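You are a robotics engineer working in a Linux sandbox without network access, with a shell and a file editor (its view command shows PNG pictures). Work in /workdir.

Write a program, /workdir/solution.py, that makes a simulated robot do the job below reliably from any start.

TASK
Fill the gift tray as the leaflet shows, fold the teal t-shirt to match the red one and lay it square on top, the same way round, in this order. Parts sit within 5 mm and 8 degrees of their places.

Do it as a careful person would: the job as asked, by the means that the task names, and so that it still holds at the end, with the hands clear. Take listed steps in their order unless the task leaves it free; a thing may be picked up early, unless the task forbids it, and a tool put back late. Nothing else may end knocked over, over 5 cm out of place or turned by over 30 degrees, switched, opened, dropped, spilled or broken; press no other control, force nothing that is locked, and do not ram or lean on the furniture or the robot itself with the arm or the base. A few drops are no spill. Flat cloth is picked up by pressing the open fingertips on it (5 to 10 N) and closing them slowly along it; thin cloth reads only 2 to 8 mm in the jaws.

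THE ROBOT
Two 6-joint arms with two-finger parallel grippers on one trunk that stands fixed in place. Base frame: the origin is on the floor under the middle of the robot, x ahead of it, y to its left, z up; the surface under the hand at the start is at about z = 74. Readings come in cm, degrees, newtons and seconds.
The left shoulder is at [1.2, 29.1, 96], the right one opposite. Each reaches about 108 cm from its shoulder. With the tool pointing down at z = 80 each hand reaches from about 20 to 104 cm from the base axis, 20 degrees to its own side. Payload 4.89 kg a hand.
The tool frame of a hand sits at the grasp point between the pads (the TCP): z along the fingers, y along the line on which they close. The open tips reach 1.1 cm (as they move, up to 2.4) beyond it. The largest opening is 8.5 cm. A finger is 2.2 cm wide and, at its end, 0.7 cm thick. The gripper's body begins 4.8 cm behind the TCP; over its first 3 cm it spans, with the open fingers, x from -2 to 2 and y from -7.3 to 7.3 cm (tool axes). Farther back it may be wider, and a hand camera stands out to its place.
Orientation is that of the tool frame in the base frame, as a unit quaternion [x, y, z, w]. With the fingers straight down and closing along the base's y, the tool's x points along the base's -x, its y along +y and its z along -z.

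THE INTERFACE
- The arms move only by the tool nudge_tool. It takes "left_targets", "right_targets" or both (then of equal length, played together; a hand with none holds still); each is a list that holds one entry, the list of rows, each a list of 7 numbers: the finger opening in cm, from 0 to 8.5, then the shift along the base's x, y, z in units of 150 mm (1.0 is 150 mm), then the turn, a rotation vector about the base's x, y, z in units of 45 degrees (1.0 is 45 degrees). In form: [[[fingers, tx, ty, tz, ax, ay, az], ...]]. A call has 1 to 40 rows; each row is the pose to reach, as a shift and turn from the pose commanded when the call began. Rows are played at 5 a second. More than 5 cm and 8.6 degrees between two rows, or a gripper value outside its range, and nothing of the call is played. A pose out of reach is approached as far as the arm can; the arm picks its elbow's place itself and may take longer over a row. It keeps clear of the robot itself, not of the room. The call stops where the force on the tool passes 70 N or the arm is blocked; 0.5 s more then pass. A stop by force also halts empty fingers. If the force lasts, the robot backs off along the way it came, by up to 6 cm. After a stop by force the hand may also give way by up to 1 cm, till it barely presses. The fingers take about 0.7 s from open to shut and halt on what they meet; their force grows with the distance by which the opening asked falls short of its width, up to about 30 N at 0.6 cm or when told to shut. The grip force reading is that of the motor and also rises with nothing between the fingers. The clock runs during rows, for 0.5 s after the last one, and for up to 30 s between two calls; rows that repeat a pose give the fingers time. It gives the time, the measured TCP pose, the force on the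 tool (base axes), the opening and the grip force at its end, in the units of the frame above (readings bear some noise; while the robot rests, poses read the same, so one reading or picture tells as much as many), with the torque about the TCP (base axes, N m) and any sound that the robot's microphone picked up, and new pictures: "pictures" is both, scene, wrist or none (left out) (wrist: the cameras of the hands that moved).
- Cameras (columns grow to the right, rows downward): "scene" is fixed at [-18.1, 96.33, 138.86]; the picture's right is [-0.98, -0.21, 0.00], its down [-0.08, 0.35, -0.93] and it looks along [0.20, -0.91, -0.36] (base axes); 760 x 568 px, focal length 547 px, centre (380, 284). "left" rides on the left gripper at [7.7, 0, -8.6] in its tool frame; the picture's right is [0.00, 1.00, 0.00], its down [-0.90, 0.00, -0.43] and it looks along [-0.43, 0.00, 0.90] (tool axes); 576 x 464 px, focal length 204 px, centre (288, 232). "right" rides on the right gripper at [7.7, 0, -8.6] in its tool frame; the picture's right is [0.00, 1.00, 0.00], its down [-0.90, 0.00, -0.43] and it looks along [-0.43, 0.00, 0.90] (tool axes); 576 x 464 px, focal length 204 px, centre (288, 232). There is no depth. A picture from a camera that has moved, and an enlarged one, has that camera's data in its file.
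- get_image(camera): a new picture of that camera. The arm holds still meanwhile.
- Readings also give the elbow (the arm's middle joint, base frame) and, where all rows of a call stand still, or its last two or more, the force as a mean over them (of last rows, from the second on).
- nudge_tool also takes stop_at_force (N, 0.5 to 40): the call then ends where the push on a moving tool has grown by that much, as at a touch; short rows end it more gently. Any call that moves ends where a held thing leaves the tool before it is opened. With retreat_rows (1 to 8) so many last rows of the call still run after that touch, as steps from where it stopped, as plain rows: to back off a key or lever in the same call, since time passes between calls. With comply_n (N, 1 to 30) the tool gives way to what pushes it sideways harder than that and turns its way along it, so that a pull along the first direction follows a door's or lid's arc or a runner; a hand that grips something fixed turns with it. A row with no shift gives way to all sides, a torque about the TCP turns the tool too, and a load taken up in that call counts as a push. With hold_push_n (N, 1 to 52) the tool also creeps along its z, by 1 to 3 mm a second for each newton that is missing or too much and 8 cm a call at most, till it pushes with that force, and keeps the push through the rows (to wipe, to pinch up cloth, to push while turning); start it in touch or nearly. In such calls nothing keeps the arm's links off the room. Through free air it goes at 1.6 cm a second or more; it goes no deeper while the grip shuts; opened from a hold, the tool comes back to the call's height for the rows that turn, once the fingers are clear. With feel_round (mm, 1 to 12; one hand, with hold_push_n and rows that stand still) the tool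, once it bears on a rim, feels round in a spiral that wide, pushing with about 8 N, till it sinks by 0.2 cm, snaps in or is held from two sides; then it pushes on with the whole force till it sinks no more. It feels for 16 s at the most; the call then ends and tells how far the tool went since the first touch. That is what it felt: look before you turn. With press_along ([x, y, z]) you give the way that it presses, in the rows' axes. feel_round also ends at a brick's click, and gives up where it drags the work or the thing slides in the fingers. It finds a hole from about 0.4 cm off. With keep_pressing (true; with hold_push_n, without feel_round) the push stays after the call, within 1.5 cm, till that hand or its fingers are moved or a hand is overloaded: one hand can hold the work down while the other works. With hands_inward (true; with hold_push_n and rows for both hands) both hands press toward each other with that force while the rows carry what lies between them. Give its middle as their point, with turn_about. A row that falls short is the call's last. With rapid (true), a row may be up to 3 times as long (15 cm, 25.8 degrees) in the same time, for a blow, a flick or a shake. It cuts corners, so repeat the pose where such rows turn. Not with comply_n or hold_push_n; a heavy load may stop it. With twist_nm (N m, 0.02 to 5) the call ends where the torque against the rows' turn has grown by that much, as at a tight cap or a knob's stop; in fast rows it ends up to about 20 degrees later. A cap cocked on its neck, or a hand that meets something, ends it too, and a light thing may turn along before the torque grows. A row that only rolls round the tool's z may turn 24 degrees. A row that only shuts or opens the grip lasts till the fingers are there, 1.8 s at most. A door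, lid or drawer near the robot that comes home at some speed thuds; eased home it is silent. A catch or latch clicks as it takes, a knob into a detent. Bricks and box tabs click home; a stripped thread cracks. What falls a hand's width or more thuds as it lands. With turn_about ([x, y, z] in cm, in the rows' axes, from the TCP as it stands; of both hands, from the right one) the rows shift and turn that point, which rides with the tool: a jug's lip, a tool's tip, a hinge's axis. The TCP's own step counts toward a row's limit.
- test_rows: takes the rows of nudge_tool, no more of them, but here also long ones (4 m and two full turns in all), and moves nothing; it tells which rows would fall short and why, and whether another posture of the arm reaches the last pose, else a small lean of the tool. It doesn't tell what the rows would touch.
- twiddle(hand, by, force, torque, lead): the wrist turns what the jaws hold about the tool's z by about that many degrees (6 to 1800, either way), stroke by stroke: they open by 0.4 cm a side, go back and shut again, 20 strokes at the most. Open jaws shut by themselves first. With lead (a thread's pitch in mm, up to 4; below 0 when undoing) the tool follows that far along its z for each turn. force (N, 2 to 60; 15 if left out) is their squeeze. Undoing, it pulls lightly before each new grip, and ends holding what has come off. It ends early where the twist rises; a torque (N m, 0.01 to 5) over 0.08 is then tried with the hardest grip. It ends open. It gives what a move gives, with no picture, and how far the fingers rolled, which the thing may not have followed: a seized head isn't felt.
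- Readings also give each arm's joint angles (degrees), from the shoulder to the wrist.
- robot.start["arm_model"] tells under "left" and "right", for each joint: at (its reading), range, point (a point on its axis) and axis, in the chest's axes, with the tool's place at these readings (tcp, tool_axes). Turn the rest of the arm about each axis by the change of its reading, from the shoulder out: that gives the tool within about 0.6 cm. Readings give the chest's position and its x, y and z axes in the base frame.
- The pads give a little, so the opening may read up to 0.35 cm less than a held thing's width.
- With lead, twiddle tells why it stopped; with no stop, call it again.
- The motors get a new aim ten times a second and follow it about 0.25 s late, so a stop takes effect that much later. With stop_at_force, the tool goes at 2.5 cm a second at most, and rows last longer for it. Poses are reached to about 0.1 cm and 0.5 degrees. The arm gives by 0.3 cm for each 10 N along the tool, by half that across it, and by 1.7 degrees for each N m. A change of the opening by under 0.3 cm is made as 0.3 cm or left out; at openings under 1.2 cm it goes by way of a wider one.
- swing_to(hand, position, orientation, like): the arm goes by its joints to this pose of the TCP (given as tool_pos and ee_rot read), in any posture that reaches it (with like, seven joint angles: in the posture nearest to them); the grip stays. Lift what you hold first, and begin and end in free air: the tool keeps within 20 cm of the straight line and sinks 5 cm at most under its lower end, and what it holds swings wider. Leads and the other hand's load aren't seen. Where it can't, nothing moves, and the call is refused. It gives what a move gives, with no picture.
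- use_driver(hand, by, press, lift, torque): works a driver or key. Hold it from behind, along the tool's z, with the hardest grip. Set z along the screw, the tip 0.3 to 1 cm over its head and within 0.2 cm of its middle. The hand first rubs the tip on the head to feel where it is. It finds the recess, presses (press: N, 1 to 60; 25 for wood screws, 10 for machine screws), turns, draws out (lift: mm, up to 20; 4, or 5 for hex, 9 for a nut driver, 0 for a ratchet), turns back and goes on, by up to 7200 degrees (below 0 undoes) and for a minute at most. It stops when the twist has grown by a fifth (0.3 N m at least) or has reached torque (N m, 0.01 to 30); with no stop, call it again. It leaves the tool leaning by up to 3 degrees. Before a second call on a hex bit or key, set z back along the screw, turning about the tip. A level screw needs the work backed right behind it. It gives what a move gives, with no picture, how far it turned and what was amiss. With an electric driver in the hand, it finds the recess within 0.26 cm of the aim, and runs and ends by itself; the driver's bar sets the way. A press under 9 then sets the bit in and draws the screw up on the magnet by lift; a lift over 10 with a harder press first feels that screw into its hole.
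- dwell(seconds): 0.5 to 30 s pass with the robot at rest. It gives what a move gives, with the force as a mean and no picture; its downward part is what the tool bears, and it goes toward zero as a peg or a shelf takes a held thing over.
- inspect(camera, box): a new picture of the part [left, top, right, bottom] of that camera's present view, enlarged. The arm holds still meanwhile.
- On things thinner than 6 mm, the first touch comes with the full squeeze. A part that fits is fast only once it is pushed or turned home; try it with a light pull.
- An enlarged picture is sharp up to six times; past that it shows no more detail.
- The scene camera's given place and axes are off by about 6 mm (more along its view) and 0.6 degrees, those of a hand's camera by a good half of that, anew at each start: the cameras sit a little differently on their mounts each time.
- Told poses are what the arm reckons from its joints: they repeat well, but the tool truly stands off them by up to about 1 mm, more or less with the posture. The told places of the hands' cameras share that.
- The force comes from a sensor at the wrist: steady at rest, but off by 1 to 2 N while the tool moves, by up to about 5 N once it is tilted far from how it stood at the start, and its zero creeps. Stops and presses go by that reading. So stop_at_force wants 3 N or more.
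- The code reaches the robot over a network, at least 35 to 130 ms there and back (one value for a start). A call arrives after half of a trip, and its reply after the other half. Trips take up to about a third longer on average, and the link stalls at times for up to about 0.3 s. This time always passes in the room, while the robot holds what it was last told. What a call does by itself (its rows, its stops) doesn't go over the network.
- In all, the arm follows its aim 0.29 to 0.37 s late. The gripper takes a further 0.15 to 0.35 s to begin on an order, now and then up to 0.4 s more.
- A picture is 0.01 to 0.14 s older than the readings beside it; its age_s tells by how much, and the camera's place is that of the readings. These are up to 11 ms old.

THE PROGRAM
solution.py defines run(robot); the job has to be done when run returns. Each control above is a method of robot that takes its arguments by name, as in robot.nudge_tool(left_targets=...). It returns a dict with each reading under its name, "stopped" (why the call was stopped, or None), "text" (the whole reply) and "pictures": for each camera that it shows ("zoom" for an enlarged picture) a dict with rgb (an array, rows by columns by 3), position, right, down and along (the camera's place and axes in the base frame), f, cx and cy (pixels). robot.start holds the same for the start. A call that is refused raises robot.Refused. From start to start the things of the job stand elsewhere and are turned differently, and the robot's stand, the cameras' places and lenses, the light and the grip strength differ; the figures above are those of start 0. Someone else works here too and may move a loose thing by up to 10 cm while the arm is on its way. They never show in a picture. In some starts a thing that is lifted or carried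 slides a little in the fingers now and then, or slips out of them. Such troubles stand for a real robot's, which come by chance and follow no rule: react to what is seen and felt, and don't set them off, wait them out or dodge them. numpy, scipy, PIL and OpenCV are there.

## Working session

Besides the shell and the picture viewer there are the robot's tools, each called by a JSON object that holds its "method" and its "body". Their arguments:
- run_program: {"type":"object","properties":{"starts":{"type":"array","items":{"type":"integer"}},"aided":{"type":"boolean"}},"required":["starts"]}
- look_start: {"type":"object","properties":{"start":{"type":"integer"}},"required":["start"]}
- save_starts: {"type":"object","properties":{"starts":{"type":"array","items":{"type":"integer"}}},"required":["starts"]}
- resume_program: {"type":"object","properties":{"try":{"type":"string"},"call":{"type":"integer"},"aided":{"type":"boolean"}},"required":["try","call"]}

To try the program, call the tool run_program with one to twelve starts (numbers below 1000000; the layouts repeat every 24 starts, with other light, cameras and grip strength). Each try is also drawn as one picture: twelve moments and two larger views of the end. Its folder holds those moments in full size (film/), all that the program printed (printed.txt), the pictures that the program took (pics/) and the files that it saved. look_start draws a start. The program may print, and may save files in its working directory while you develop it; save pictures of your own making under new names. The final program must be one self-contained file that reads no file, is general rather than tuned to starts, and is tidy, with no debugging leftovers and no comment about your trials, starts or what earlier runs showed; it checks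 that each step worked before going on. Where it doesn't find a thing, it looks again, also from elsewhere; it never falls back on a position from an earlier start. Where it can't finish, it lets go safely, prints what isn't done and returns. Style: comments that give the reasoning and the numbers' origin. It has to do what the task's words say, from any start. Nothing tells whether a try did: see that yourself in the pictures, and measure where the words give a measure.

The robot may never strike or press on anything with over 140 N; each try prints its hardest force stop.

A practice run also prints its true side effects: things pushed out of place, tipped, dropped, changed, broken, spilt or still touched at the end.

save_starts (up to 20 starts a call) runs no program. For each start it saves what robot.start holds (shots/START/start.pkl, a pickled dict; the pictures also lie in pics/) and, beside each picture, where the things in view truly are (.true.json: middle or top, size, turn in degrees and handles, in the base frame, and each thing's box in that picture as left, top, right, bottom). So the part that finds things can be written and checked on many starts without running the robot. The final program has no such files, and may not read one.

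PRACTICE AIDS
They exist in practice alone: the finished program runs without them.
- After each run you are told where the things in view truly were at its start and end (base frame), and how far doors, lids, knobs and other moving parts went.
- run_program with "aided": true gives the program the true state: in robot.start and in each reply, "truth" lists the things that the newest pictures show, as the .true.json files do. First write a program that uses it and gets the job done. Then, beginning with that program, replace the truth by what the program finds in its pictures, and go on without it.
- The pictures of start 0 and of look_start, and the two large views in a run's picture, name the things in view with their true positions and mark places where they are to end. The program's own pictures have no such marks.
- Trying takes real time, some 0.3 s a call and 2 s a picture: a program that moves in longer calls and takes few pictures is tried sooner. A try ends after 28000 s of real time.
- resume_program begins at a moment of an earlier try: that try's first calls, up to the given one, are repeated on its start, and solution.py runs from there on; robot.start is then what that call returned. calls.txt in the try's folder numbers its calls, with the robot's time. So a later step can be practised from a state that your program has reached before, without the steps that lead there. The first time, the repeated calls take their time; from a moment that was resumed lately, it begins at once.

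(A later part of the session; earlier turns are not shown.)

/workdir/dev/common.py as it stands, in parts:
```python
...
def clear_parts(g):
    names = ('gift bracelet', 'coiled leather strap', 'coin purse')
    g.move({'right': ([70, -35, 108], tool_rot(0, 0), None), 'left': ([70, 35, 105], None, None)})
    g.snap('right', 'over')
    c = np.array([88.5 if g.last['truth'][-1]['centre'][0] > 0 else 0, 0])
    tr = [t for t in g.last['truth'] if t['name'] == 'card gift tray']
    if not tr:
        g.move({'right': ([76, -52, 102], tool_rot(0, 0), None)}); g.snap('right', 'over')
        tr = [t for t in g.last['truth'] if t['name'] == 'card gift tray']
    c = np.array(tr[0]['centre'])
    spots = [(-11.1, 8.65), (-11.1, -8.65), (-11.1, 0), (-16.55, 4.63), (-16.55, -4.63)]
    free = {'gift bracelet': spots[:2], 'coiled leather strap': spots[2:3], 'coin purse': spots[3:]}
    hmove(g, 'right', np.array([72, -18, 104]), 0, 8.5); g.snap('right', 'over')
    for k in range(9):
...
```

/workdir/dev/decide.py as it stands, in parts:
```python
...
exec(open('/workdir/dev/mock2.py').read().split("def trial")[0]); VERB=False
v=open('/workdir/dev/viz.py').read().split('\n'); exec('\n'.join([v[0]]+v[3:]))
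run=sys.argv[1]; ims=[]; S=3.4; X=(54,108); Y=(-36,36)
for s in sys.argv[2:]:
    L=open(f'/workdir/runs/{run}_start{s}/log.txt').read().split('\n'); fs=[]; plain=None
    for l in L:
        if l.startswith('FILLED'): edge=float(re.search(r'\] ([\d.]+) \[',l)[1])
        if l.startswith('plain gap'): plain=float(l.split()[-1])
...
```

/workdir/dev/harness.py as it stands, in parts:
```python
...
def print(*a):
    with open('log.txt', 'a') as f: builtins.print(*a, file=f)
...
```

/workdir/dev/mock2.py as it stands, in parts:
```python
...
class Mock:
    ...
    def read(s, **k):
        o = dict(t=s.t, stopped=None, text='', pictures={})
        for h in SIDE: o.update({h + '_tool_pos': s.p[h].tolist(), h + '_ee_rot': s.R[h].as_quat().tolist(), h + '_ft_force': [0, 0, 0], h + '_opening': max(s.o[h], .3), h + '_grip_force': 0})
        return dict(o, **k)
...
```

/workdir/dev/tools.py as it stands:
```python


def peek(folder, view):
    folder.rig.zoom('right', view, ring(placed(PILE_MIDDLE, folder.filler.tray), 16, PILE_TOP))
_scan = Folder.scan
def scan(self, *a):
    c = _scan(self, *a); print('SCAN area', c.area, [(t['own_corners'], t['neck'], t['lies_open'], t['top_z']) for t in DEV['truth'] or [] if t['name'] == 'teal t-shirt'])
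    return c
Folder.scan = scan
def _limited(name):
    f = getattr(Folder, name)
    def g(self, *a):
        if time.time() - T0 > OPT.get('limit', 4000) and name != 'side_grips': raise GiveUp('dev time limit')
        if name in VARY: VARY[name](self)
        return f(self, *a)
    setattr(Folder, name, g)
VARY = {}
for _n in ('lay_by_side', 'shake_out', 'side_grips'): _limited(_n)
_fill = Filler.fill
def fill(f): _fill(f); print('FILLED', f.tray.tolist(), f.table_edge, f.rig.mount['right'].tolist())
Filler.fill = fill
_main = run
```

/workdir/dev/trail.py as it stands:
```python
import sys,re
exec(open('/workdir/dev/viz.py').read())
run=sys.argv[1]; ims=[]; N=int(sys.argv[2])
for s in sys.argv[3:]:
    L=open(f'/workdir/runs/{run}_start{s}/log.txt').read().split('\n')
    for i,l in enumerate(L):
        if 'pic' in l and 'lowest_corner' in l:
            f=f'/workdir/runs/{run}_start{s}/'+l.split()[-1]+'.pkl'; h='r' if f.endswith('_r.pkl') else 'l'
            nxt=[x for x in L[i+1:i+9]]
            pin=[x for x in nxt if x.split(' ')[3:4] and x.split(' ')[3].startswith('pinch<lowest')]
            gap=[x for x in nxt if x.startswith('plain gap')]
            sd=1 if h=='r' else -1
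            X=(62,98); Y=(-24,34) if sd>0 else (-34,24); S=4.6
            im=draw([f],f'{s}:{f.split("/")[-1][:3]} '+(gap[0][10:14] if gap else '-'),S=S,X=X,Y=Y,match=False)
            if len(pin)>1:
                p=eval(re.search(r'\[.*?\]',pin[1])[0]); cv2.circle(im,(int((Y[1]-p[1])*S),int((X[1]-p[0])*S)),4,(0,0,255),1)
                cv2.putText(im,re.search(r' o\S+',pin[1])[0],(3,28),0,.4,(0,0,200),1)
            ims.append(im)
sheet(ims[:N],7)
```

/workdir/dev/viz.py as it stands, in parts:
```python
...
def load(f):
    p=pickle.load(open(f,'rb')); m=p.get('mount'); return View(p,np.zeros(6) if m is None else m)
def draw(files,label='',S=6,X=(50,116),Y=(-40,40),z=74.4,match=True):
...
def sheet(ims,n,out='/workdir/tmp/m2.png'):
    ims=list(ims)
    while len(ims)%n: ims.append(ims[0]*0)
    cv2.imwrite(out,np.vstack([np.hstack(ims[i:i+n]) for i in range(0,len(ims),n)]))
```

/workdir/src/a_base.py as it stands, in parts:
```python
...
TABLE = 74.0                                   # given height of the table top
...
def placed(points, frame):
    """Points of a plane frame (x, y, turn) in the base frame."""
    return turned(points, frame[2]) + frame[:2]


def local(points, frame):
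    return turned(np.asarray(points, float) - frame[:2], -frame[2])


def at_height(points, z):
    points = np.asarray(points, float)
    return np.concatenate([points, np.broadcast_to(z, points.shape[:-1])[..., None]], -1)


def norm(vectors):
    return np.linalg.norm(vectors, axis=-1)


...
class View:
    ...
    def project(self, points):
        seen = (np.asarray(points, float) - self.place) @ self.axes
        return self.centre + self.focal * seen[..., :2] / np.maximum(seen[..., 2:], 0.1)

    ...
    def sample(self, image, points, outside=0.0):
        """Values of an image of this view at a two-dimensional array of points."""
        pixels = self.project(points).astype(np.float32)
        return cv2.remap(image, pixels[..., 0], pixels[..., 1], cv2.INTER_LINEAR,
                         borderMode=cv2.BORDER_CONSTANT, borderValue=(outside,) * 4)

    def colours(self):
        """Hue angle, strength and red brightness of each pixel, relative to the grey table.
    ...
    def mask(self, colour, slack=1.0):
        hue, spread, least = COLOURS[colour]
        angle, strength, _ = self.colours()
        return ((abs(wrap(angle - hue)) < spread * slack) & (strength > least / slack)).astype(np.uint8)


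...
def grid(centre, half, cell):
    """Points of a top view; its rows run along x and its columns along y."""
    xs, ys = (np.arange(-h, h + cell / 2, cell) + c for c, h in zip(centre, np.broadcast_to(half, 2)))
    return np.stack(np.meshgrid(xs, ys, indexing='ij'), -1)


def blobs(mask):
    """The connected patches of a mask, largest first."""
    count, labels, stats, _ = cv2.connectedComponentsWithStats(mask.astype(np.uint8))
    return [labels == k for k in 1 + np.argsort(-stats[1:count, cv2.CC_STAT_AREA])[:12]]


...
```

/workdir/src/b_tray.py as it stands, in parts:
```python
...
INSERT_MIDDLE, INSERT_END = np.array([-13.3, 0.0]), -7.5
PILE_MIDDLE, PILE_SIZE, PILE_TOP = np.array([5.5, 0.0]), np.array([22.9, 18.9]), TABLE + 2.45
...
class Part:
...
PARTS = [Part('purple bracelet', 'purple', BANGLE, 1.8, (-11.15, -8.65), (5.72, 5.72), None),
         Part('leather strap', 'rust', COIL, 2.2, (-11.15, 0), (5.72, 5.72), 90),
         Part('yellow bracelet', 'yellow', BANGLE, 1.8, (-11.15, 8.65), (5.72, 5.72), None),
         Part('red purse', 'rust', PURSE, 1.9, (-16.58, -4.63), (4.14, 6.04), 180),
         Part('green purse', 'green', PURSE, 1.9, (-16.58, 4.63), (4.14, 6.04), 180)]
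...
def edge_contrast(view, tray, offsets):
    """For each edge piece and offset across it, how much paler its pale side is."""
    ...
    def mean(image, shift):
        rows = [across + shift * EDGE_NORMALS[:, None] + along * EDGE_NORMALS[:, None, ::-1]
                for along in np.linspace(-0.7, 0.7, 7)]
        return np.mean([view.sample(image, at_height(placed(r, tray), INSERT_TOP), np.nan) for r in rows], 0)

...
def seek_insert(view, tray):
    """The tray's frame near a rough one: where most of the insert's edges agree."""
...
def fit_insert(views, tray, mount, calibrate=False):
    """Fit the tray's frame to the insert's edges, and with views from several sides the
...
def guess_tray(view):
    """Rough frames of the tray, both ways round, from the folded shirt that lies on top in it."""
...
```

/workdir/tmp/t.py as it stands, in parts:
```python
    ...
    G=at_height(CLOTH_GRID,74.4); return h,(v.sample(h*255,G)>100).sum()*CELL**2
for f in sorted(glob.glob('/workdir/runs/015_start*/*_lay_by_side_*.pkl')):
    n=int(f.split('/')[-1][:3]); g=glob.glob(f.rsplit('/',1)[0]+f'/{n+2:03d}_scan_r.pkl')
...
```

View /workdir/tmp/m.png

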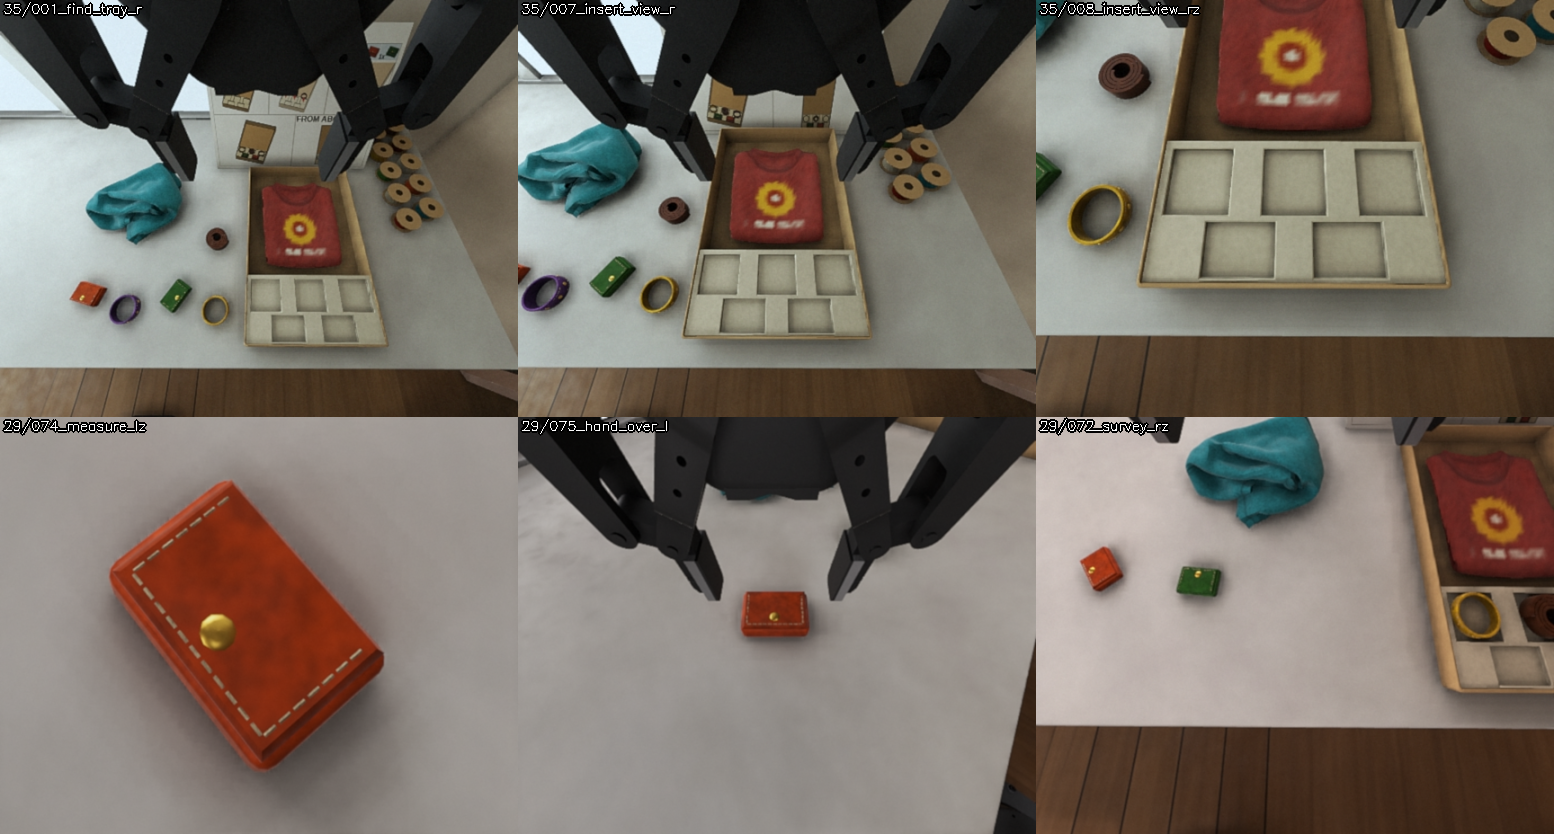

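```bash
cd /workdir; cat > tmp/v1.py <<'EOF'
exec(open('/workdir/dev/viz.py').read())
np.set_printoptions(precision=2)
for d in sorted(glob.glob('/workdir/runs/022_start*')+glob.glob('/workdir/runs/018_start*')+glob.glob('/workdir/runs/015_start*')):
    v=load(sorted(glob.glob(d+'/*find_tray_r.pkl'))[0]); T={t['name']:t for t in v.picture['truth']}
    c=np.array(T['card gift tray']['middle'][:2]); tray=np.array([*c,0])
    h,s,b=v.colours(); pts=at_height(placed(np.concatenate([grid((5.5,y),(9,1),.5) for y in (-7,7)]),tray),PILE_TOP)
    H,S=v.sample(h,pts),v.sample(s,pts)
    floor=at_height(grid((50,-48),(4,15),.5),TABLE); card=at_height(placed(grid((5,11),(9,.5),.5),tray),TABLE+.5)
    z=load(sorted(glob.glob(d+'/*insert_view_rz.pkl'))[0 if 'start35' not in d else 2])
    fit=fit_insert([z],seek_insert(z,tray),np.zeros(6))
    con=edge_contrast(z,fit[0],np.arange(-.25,.25,.02)).max(1)
    print(d[-11:],'red',np.percentile(H,[10,50,90]).round(),np.percentile(S,[10,50]),'floor',np.median(v.sample(h,floor)).round(),np.median(v.sample(s,floor)).round(2),'card',np.median(v.sample(h,card)).round(),np.median(v.sample(s,card)).round(2),'share',round(fit[2],2),'con',np.percentile(con,[25,50,75]), len(list(guess_tray(v))))
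v=load('/workdir/runs/022_start29/075_hand_over_l.pkl'); part=PARTS[3]; fr=np.array([83.49,6.09,128.7])
rim=at_height(placed(.94*part.outline,fr),TABLE+1.7); m=cv2.dilate(v.mask('rust',1.6),np.ones((3,3))); print(v.sample(m,rim[None]).mean())
ys,xs=np.nonzero(v.mask('rust',1.6)[150:300,200:400]); print(xs.min()+200,xs.max()+200,ys.min()+150,ys.max()+150, v.project(rim).min(0), v.project(rim).max(0))
EOF
python3 tmp/v1.py
```

```text
Traceback (most recent call last):
  File "/workdir/tmp/v1.py", line 5, in <module>
    c=np.array(T['card gift tray']['middle'][:2]); tray=np.array([*c,0])
               ~~~~~~~~~~~~~~~~~~~^^^^^^^^^^
KeyError: 'middle'
```

```bash
cd /workdir; python3 - <<'EOF'
import pickle,glob
p=pickle.load(open(sorted(glob.glob('/workdir/runs/022_start35/*find_tray_r.pkl'))[0],'rb'))
for t in p['truth'][:9]: print(str(t)[:230])
EOF
```

```text
{'name': 'gift bracelet', 'centre': [69.6, -39.3, 74.9], 'size': [5.3, 5.3, 1.8], 'yaw': -120.0, 'tilt': 0, 'foot_top_z': [74.0, 75.8]}
{'name': 'coiled leather strap', 'centre': [84.1, -38.3, 75.1], 'size': [5.2, 4.9, 2.2], 'yaw': 81.0, 'tilt': 0, 'foot_top_z': [74.0, 76.2]}
{'name': 'gift bracelet', 'centre': [69.7, -21.1, 74.9], 'size': [5.3, 5.3, 1.8], 'yaw': 31.0, 'tilt': 0, 'foot_top_z': [74.0, 75.8]}
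{'name': 'coin purse', 'centre': [72.2, -30.8, 74.9], 'size': [5.6, 3.8, 1.9], 'yaw': -33.0, 'tilt': 0, 'foot_top_z': [74.0, 75.9]}
{'name': 'coin purse', 'centre': [72.4, -12.5, 74.9], 'size': [5.6, 3.8, 1.9], 'yaw': -104.0, 'tilt': 0, 'foot_top_z': [74.0, 75.9]}
{'name': 'teal t-shirt', 'centre': [93.8, -19.5, 77.0], 'corners': [[89.8, -28.6, 77.5], [103.0, -23.3, 78.9], [93.7, -6.6, 75.8], [82.9, -19.0, 74.2]], 'top_z': 81.8, 'own_corners': [[90.1, -19.2, 74.1], [89.6, -13.3, 74.2], [88.
{'name': 'card gift tray', 'centre': [83.5, -58.0, 76.2], 'size': [25.0, 38.5, 4.5], 'yaw': -90.0, 'tilt': 0, 'foot_top_z': [74.0, 78.5]}
{'name': 'folded red t-shirt', 'centre': [89.0, -57.9, 75.4], 'size': [18.9, 22.9, 2.1], 'yaw': -90.0, 'tilt': 0, 'foot_top_z': [74.4, 76.5]}
{'name': 'leaflet', 'centre': [114.9, -57.0, 87.3], 'size': [42.0, 19.3, 26.5], 'yaw': -90.0, 'tilt': 0, 'foot_top_z': [74.0, 100.5]}
```

```bash
cd /workdir; sed -i "s/\['middle'\]/['centre']/" tmp/v1.py; python3 tmp/v1.py
```

```text
/015_start0 red [-10.  -7.  -6.] [0.85 0.91] floor 0.0 0.0 card -54.0 0.45 share 0.94 con [0.32 0.48 0.62] 4
/015_start1 red [-17.  -8.  -6.] [0.75 0.89] floor 0.0 0.0 card -52.0 0.44 share 0.5 con [0.24 0.38 0.56] 2
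015_start10 red [-9. -8. -6.] [0.82 0.88] floor 0.0 0.0 card -51.0 0.45 share 0.95 con [0.37 0.48 0.7 ] 4
015_start11 red [-13.  -9.  -7.] [0.84 0.9 ] floor 0.0 0.0 card -50.0 0.45 share 0.79 con [0.25 0.34 0.5 ] 2
/015_start2 red [-14.  -7.  -6.] [0.74 0.9 ] floor 0.0 0.0 card -54.0 0.41 share 0.95 con [0.37 0.51 0.64] 4
/015_start3 red [-9. -7. -6.] [0.79 0.85] floor 0.0 0.0 card -56.0 0.46 share 0.73 con [0.37 0.49 0.78] 4
/015_start4 red [-25.  -8.  -7.] [0.64 0.87] floor 0.0 0.0 card -53.0 0.42 share 0.66 con [0.37 0.5  0.63] 4
/015_start5 red [-9. -7. -5.] [0.84 0.89] floor 0.0 0.0 card -52.0 0.42 share 0.74 con [0.27 0.38 0.5 ] 4
/015_start6 red [-10.  -7.  -6.] [0.81 0.87] floor 0.0 0.0 card -53.0 0.44 share 0.74 con [0.3  0.44 0.61] 4
/015_start7 red [-10.  -7.  -6.] [0.79 0.88] floor 0.0 0.0 card -52.0 0.41 share 0.9 con [0.29 0.36 0.62] 4
/015_start8 red [-7. -6. -4.] [0.8  0.85] floor 0.0 0.0 card -53.0 0.38 share 0.55 con [0.31 0.44 0.66] 4
/015_start9 red [-27.  -8.  -7.] [0.62 0.88] floor 0.0 0.0 card -55.0 0.43 share 0.63 con [0.31 0.44 0.58] 2
018_start12 red [-10.  -7.  -6.] [0.82 0.89] floor 0.0 0.0 card -53.0 0.43 share 0.71 con [0.34 0.46 0.7 ] 4
018_start13 red [-10.  -7.  -6.] [0.8  0.87] floor 0.0 0.0 card -53.0 0.44 share 0.47 con [0.31 0.44 0.71] 4
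018_start14 red [-11.  -8.  -7.] [0.83 0.89] floor 0.0 0.0 card -54.0 0.45 share 0.79 con [0.28 0.4  0.51] 4
018_start15 red [-12.  -8.  -7.] [0.84 0.91] floor 0.0 0.0 card -53.0 0.47 share 0.95 con [0.39 0.53 0.65] 4
018_start16 red [-12.  -7.  -6.] [0.79 0.88] floor 0.0 0.0 card -53.0 0.42 share 0.92 con [0.26 0.38 0.57] 4
018_start17 red [-10.  -8.  -6.] [0.82 0.87] floor 0.0 0.0 card -53.0 0.44 share 0.48 con [0.29 0.51 0.67] 4
018_start18 red [-9. -6. -5.] [0.8  0.86] floor 0.0 0.0 card -55.0 0.41 share 0.87 con [0.3  0.42 0.62] 4
018_start19 red [-9. -8. -7.] [0.83 0.89] floor 0.0 0.0 card -50.0 0.42 share 0.9 con [0.34 0.5  0.77] 4
018_start20 red [-12.  -7.  -6.] [0.67 0.87] floor 0.0 0.0 card -53.0 0.44 share 0.73 con [0.3  0.44 0.68] 2
018_start21 red [-9. -8. -7.] [0.83 0.88] floor 0.0 0.0 card -53.0 0.45 share 0.95 con [0.45 0.58 0.72] 4
018_start22 red [-22.  -8.  -6.] [0.67 0.88] floor 0.0 0.0 card -53.0 0.44 share 0.56 con [0.26 0.42 0.62] 2
018_start23 red [-12.  -7.  -5.] [0.7  0.86] floor 0.0 0.0 card -52.0 0.43 share 0.97 con [0.31 0.45 0.7 ] 4
022_start24 red [-19.  -8.  -6.] [0.71 0.88] floor 0.0 0.0 card -52.0 0.44 share 0.0 con [0. 0. 0.] 2
022_start25 red [-9. -8. -6.] [0.83 0.88] floor 0.0 0.0 card -54.0 0.47 share 0.79 con [0.27 0.34 0.45] 4
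022_start26 red [-13.  -8.  -6.] [0.74 0.89] floor 0.0 0.0 card -50.0 0.45 share 0.23 con [0.   0.   0.34] 2
022_start27 red [-12.  -8.  -6.] [0.72 0.88] floor 0.0 0.0 card -56.0 0.45 share 0.77 con [0.37 0.56 0.73] 4
022_start28 red [-13.  -7.  -6.] [0.79 0.89] floor 0.0 0.0 card -51.0 0.41 share 0.97 con [0.3  0.4  0.68] 4
022_start29 red [-13.  -7.  -5.] [0.72 0.86] floor 0.0 0.0 card -52.0 0.39 share 0.79 con [0.28 0.4  0.55] 4
022_start30 red [-12.  -7.  -6.] [0.79 0.87] floor 0.0 0.0 card -52.0 0.43 share 0.92 con [0.41 0.56 0.81] 4
022_start31 red [-10.  -8.  -7.] [0.84 0.9 ] floor 0.0 0.0 card -54.0 0.48 share 0.94 con [0.42 0.52 0.62] 4
022_start32 red [-9. -7. -5.] [0.81 0.86] floor 0.0 0.0 card -53.0 0.41 share 0.77 con [0.29 0.37 0.52] 4
022_start33 red [-24.  -8.  -6.] [0.64 0.87] floor 0.0 0.0 card -54.0 0.44 share 0.58 con [0.35 0.53 0.7 ] 4
022_start34 red [-10.  -7.  -5.] [0.81 0.87] floor 0.0 0.0 card -53.0 0.42 share 0.45 con [0.32 0.55 0.67] 4
022_start35 red [-18.  -7.  -6.] [0.71 0.88] floor 0.0 0.0 card -54.0 0.43 share 0.32 con [0.28 0.4  0.53] 2
0.7222222222222222
252 327 219 269 [249.76 226.02] [324.41 268.23]
```

```bash
cd /workdir; cat > tmp/v2.py <<'EOF'
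exec(open('/workdir/dev/viz.py').read())
for s in (24,26,35):
    v=load(sorted(glob.glob(f'/workdir/runs/022_start{s}/*find_tray_r.pkl'))[0])
    points = grid((82, -40), (36, 50), 0.25)
    mask = v.sample(v.mask('red'), at_height(points, PILE_TOP))
    for blob in blobs(cv2.morphologyEx(mask, cv2.MORPH_OPEN, np.ones((5, 5), np.uint8)))[:2]: print(s,cv2.minAreaRect(points[blob].astype(np.float32)),blob.sum()/16)
o=[]
for d in sorted(glob.glob('/workdir/runs/022_start*')+glob.glob('/workdir/runs/018_start*')):
    for f in sorted(glob.glob(d+'/*insert_view_rz.pkl'))[:8 if 'start35' in d else 1]:
        z=load(f); T={t['name']:t for t in z.picture['truth']}; g=np.array([*T.get('card gift tray',dict(centre=[90,-20]))['centre'][:2],0])
        if norm(z.place[:2]-placed(INSERT_MIDDLE,g))>8: g=np.array([*(z.place[:2]-INSERT_MIDDLE),0]); o.append('x')
        o.append(round(float(fit_insert([z],seek_insert(z,g),np.zeros(6),True)[2]),2))
print(o)
EOF
python3 tmp/v2.py; python3 dev/trail.py 022 42 25 26 27 28 
```

```text
24 ((87.908935546875, -57.505836486816406), (20.48576545715332, 17.216686248779297), 1.5481575727462769) 258.1875
26 ((93.0, -57.5), (17.0, 20.5), 90.0) 255.4375
26 ((115.0, -87.875), (1.25, 1.0), 90.0) 1.875
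35 ((88.0, -57.375), (16.75, 20.5), 90.0) 257.625
[0.92, 0.94, 0.92, 0.95, 0.92, 0.9, 0.97, 0.95, 0.92, 0.97, 0.89, 0.97, 'x', 0.05, 0.97, 'x', 0.11, 0.94, 0.98, 0.95, 0.92, 0.94, 0.92, 0.9, 0.87, 'x', 0.02, 'x', 0.03, 0.94, 'x', 0.0, 'x', 0.0, 'x', 0.08, 'x', 0.02, 'x', 0.03]
```

View /workdir/tmp/m2.png

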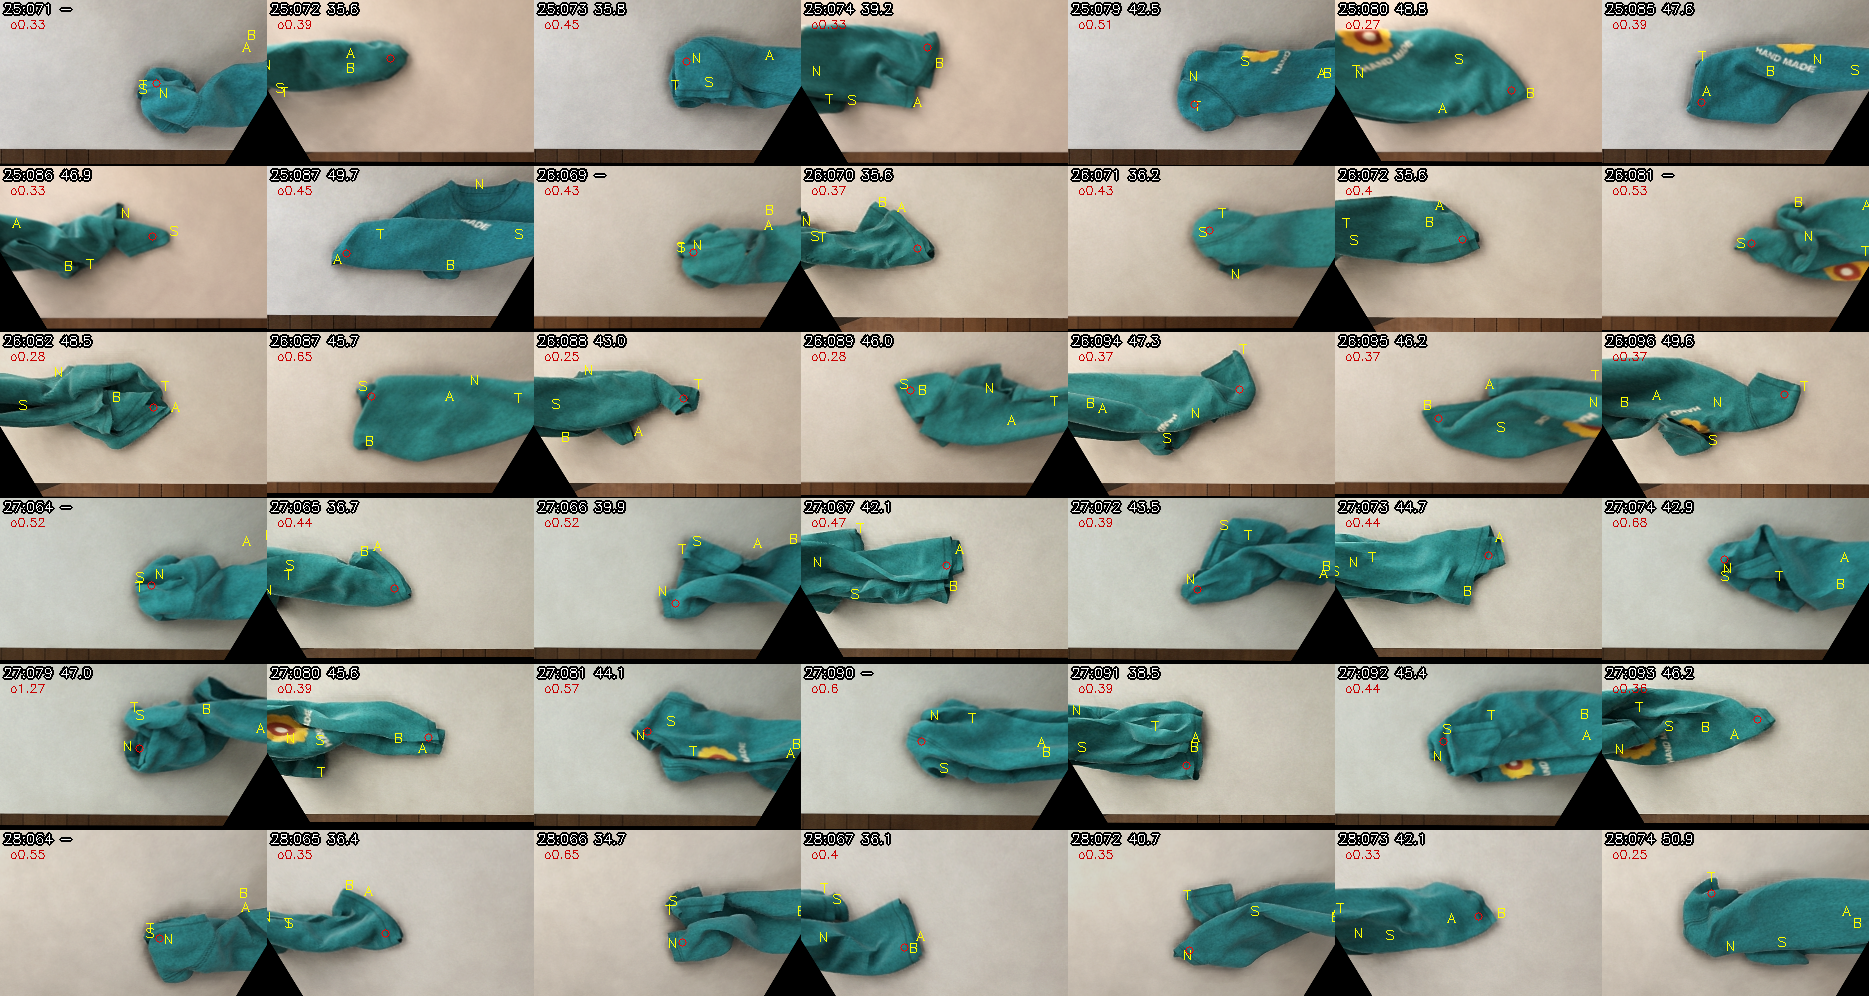

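```bash
cd /workdir; cat > dev/ends.py <<'EOF'
import sys,re
exec(open('/workdir/dev/viz.py').read())
# for each folding attempt: flat shirt, strip, parcel, in tray
run=sys.argv[1]; ims=[]; S=6
for s in sys.argv[2:]:
    D=f'/workdir/runs/{run}_start{s}/'; fs=[]; row=None; nbox=0
    for l in open(D+'log.txt'):
        if '_scan_r' in l: fs.append(D+l.split()[-1]+'.pkl')
        if l.startswith('FILLED'): e=float(re.search(r'\] ([\d.]+) \[',l)[1])
        if l.startswith('far ['):
            while len(ims)%4: ims.append(ims[-1]*0)
            ims.append(draw(fs[-2:],f'{s}',S=S,X=(e-3,e+37),Y=(-24,30),match=False)); nbox=0
        if l.startswith('box'):
            nbox+=1
            if nbox in (1,2): ims.append(draw(fs[-2:],l[l.index(']')+1:-1],S=S,X=(e-3,e+37),Y=(-24,30),match=False))
        if 'check_pile_rz' in l or 'peek_rz' in l:
            p=pickle.load(open(D+l.split()[-1]+'.pkl','rb')); ims.append(cv2.resize(p['rgb'][...,::-1],ims[-1].shape[1::-1]))
            T={t['name']:t for t in p['truth']}; t=T['teal t-shirt']; tr=T['card gift tray']; fr=np.array([*tr['centre'][:2],tr['yaw']+90])
            print(s,'corners',(local(np.array(t['corners'])[:,:2],fr)-PILE_MIDDLE).tolist().__repr__()[:0],(local(np.array(t['corners'])[:,:2],fr)-PILE_MIDDLE).ravel(),'neck',local(t['neck'][:2],fr)-PILE_MIDDLE,'top',t['top_z'],t['lies_open'])
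sheet(ims,4)
EOF
python3 dev/ends.py 022 24 28 30 31 34
```

```text
24 corners  [-10.7   9.4 -10.4  -9.9  10.1 -10.4  10.8   8.9] neck [12.2 -1.8] top 79.8 0.32
28 corners  [ -9.3   8.9 -10.7  -9.   12.4  -6.8  10.7   8.5] neck [11.4  1.6] top 79.9 0.3
30 corners  [-10.5   8.2 -10.6  -9.8  10.8 -10.7  10.1   9. ] neck [11.6 -1.5] top 79.9 0.31
31 corners  [-11.2  -9.   11.3  -9.7  10.3   8.1 -10.1   8.3] neck [11.5 -1.7] top 80.0 0.29
34 corners  [-11.2  -9.7  10.4  -9.5  10.9   7.5 -10.    9.6] neck [11.7 -2.4] top 79.9 0.31
```

View /workdir/tmp/m2.png

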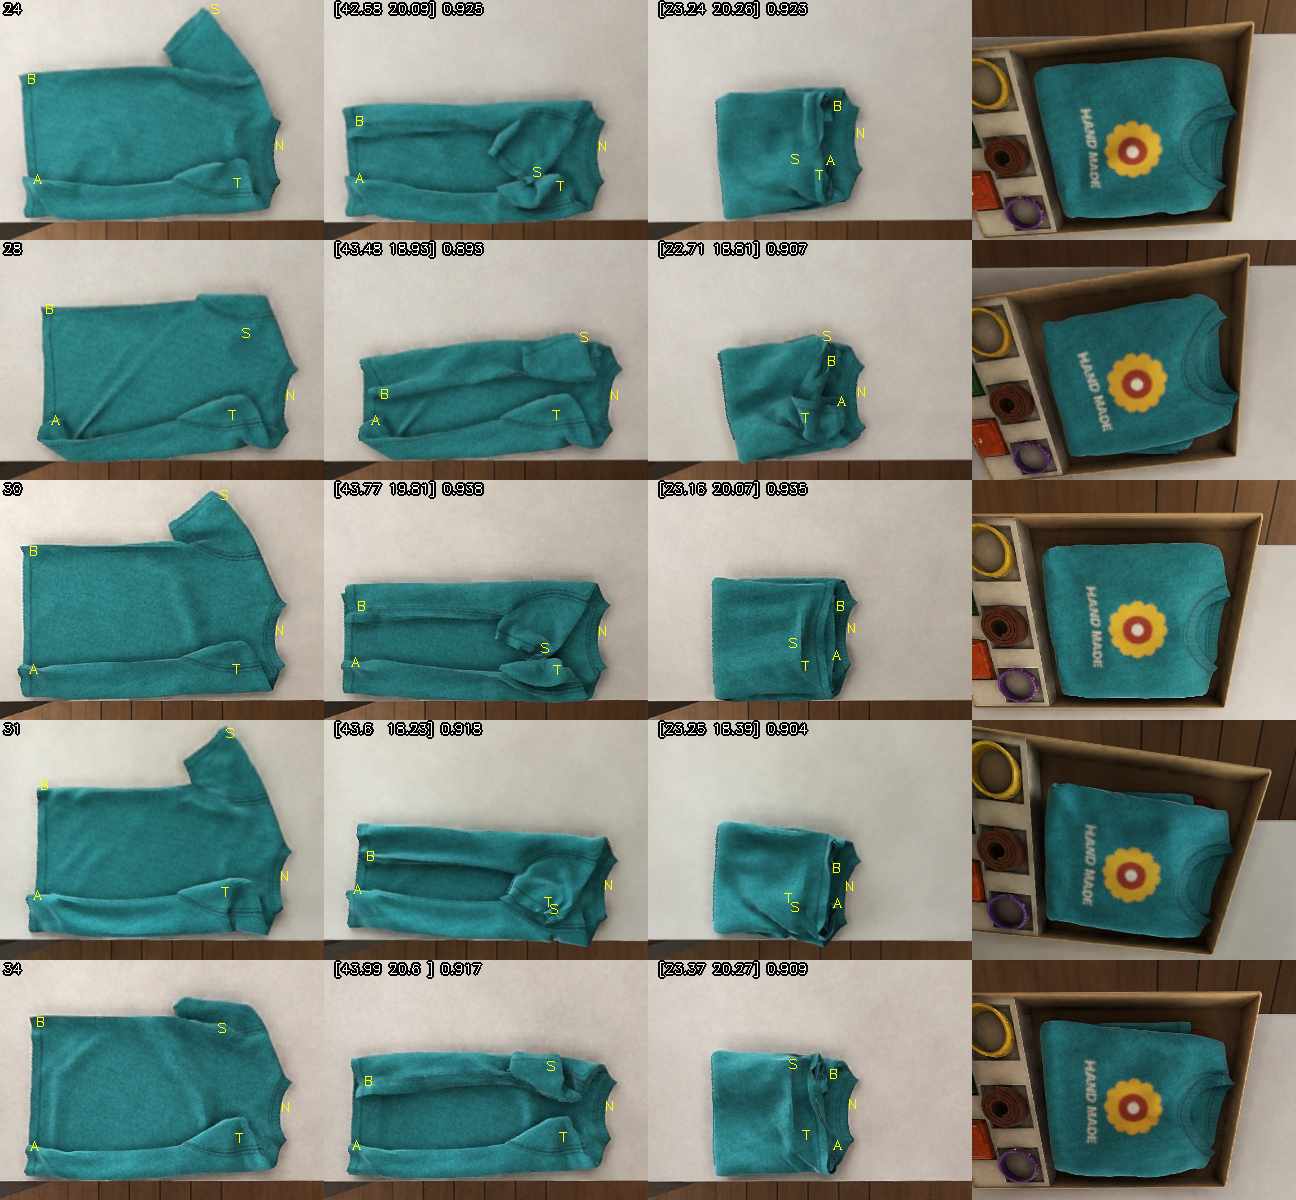

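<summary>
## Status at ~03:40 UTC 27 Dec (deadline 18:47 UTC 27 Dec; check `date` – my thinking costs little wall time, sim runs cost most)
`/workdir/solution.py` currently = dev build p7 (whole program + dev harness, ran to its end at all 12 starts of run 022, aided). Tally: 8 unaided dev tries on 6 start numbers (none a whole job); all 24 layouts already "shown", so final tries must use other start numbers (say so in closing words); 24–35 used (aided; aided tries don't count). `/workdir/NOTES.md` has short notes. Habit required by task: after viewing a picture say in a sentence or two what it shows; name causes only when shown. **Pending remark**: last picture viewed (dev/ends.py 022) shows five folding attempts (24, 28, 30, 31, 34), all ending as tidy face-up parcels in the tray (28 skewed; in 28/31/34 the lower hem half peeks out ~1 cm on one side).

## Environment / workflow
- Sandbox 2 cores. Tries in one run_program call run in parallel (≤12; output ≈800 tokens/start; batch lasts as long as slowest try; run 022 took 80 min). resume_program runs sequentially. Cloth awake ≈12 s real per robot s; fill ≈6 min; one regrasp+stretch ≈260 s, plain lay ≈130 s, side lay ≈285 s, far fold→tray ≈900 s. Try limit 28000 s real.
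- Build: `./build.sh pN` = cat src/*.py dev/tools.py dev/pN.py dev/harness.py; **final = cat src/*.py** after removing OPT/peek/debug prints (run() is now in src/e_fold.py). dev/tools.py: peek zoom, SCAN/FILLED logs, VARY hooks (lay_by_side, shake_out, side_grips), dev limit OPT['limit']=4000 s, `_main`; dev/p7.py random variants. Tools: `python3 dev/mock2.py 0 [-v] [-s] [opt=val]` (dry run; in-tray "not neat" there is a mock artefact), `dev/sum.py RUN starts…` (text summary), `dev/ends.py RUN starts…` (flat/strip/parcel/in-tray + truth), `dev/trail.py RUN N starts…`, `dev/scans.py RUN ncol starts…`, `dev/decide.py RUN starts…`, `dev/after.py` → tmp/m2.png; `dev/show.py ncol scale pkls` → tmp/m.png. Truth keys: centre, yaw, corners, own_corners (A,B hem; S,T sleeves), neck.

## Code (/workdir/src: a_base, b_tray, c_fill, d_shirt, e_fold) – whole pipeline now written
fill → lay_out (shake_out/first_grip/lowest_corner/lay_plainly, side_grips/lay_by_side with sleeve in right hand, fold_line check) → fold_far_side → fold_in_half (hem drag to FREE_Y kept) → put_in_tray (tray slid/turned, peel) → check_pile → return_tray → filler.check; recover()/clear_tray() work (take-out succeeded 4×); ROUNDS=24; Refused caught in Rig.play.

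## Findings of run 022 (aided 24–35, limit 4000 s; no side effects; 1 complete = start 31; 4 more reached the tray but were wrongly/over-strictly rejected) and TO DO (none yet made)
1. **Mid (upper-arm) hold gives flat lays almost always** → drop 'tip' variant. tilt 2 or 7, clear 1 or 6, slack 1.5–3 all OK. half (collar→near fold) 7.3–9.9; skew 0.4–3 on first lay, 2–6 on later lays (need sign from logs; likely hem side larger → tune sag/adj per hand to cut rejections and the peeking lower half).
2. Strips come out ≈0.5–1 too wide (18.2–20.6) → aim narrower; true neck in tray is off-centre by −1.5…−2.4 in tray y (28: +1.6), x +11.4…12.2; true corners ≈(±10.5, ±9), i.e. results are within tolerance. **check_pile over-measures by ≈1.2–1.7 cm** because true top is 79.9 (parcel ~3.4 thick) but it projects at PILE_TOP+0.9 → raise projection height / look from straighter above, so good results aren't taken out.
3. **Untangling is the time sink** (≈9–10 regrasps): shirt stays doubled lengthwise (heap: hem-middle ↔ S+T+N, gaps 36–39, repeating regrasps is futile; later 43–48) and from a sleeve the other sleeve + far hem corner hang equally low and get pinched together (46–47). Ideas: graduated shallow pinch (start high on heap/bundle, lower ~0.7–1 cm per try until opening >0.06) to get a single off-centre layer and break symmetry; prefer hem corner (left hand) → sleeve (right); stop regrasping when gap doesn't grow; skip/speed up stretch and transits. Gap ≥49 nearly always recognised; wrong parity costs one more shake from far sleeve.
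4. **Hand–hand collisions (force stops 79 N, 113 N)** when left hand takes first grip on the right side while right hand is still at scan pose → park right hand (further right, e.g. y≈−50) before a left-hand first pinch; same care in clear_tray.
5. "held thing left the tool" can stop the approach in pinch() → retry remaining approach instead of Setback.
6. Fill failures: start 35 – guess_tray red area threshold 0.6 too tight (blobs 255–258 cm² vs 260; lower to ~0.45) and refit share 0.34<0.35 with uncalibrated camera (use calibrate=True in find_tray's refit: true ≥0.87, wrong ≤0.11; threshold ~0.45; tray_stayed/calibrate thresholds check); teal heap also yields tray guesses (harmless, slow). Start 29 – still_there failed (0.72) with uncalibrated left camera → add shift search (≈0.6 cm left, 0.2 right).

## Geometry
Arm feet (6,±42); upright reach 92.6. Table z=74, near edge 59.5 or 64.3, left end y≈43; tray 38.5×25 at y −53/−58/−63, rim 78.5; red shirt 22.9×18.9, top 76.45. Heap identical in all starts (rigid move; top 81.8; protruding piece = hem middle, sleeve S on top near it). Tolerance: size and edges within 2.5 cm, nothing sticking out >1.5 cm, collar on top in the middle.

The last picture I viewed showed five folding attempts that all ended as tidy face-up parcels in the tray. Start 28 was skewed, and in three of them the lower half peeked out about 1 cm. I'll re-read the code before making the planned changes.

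```bash
cd /workdir; ls; cat build.sh; wc -l src/*.py dev/*.py
```

```text
build.sh
dev
pics
runs
shots
solution.py
src
start0
tmp
#!/bin/sh
cd /workdir; cat src/*.py dev/tools.py dev/$1.py dev/harness.py > solution.py; python3 -c "exec(open('solution.py').read())" && echo built
   291 src/a_base.py
   219 src/b_tray.py
   250 src/c_fill.py
   167 src/d_shirt.py
   532 src/e_fold.py
    20 dev/after.py
    13 dev/cal.py
    72 dev/common.py
    22 dev/decide.py
    19 dev/e1.py
    17 dev/e2.py
    17 dev/e3.py
    21 dev/e4.py
    17 dev/e5.py
    57 dev/e6.py
    52 dev/e7.py
    20 dev/ends.py
    40 dev/harness.py
    30 dev/kin.py
    13 dev/late.py
    82 dev/lib0.py
    39 dev/mock.py
    80 dev/mock2.py
    10 dev/mont.py
     4 dev/p1.py
    20 dev/p2.py
     4 dev/p3.py
    20 dev/p4.py
    11 dev/p5.py
    20 dev/p6.py
     7 dev/p7.py
     8 dev/scans.py
     9 dev/show.py
    29 dev/strap.py
    17 dev/sum.py
     5 dev/tail.py
    22 dev/tools.py
    19 dev/trail.py
    25 dev/viz.py
  2320 total
```

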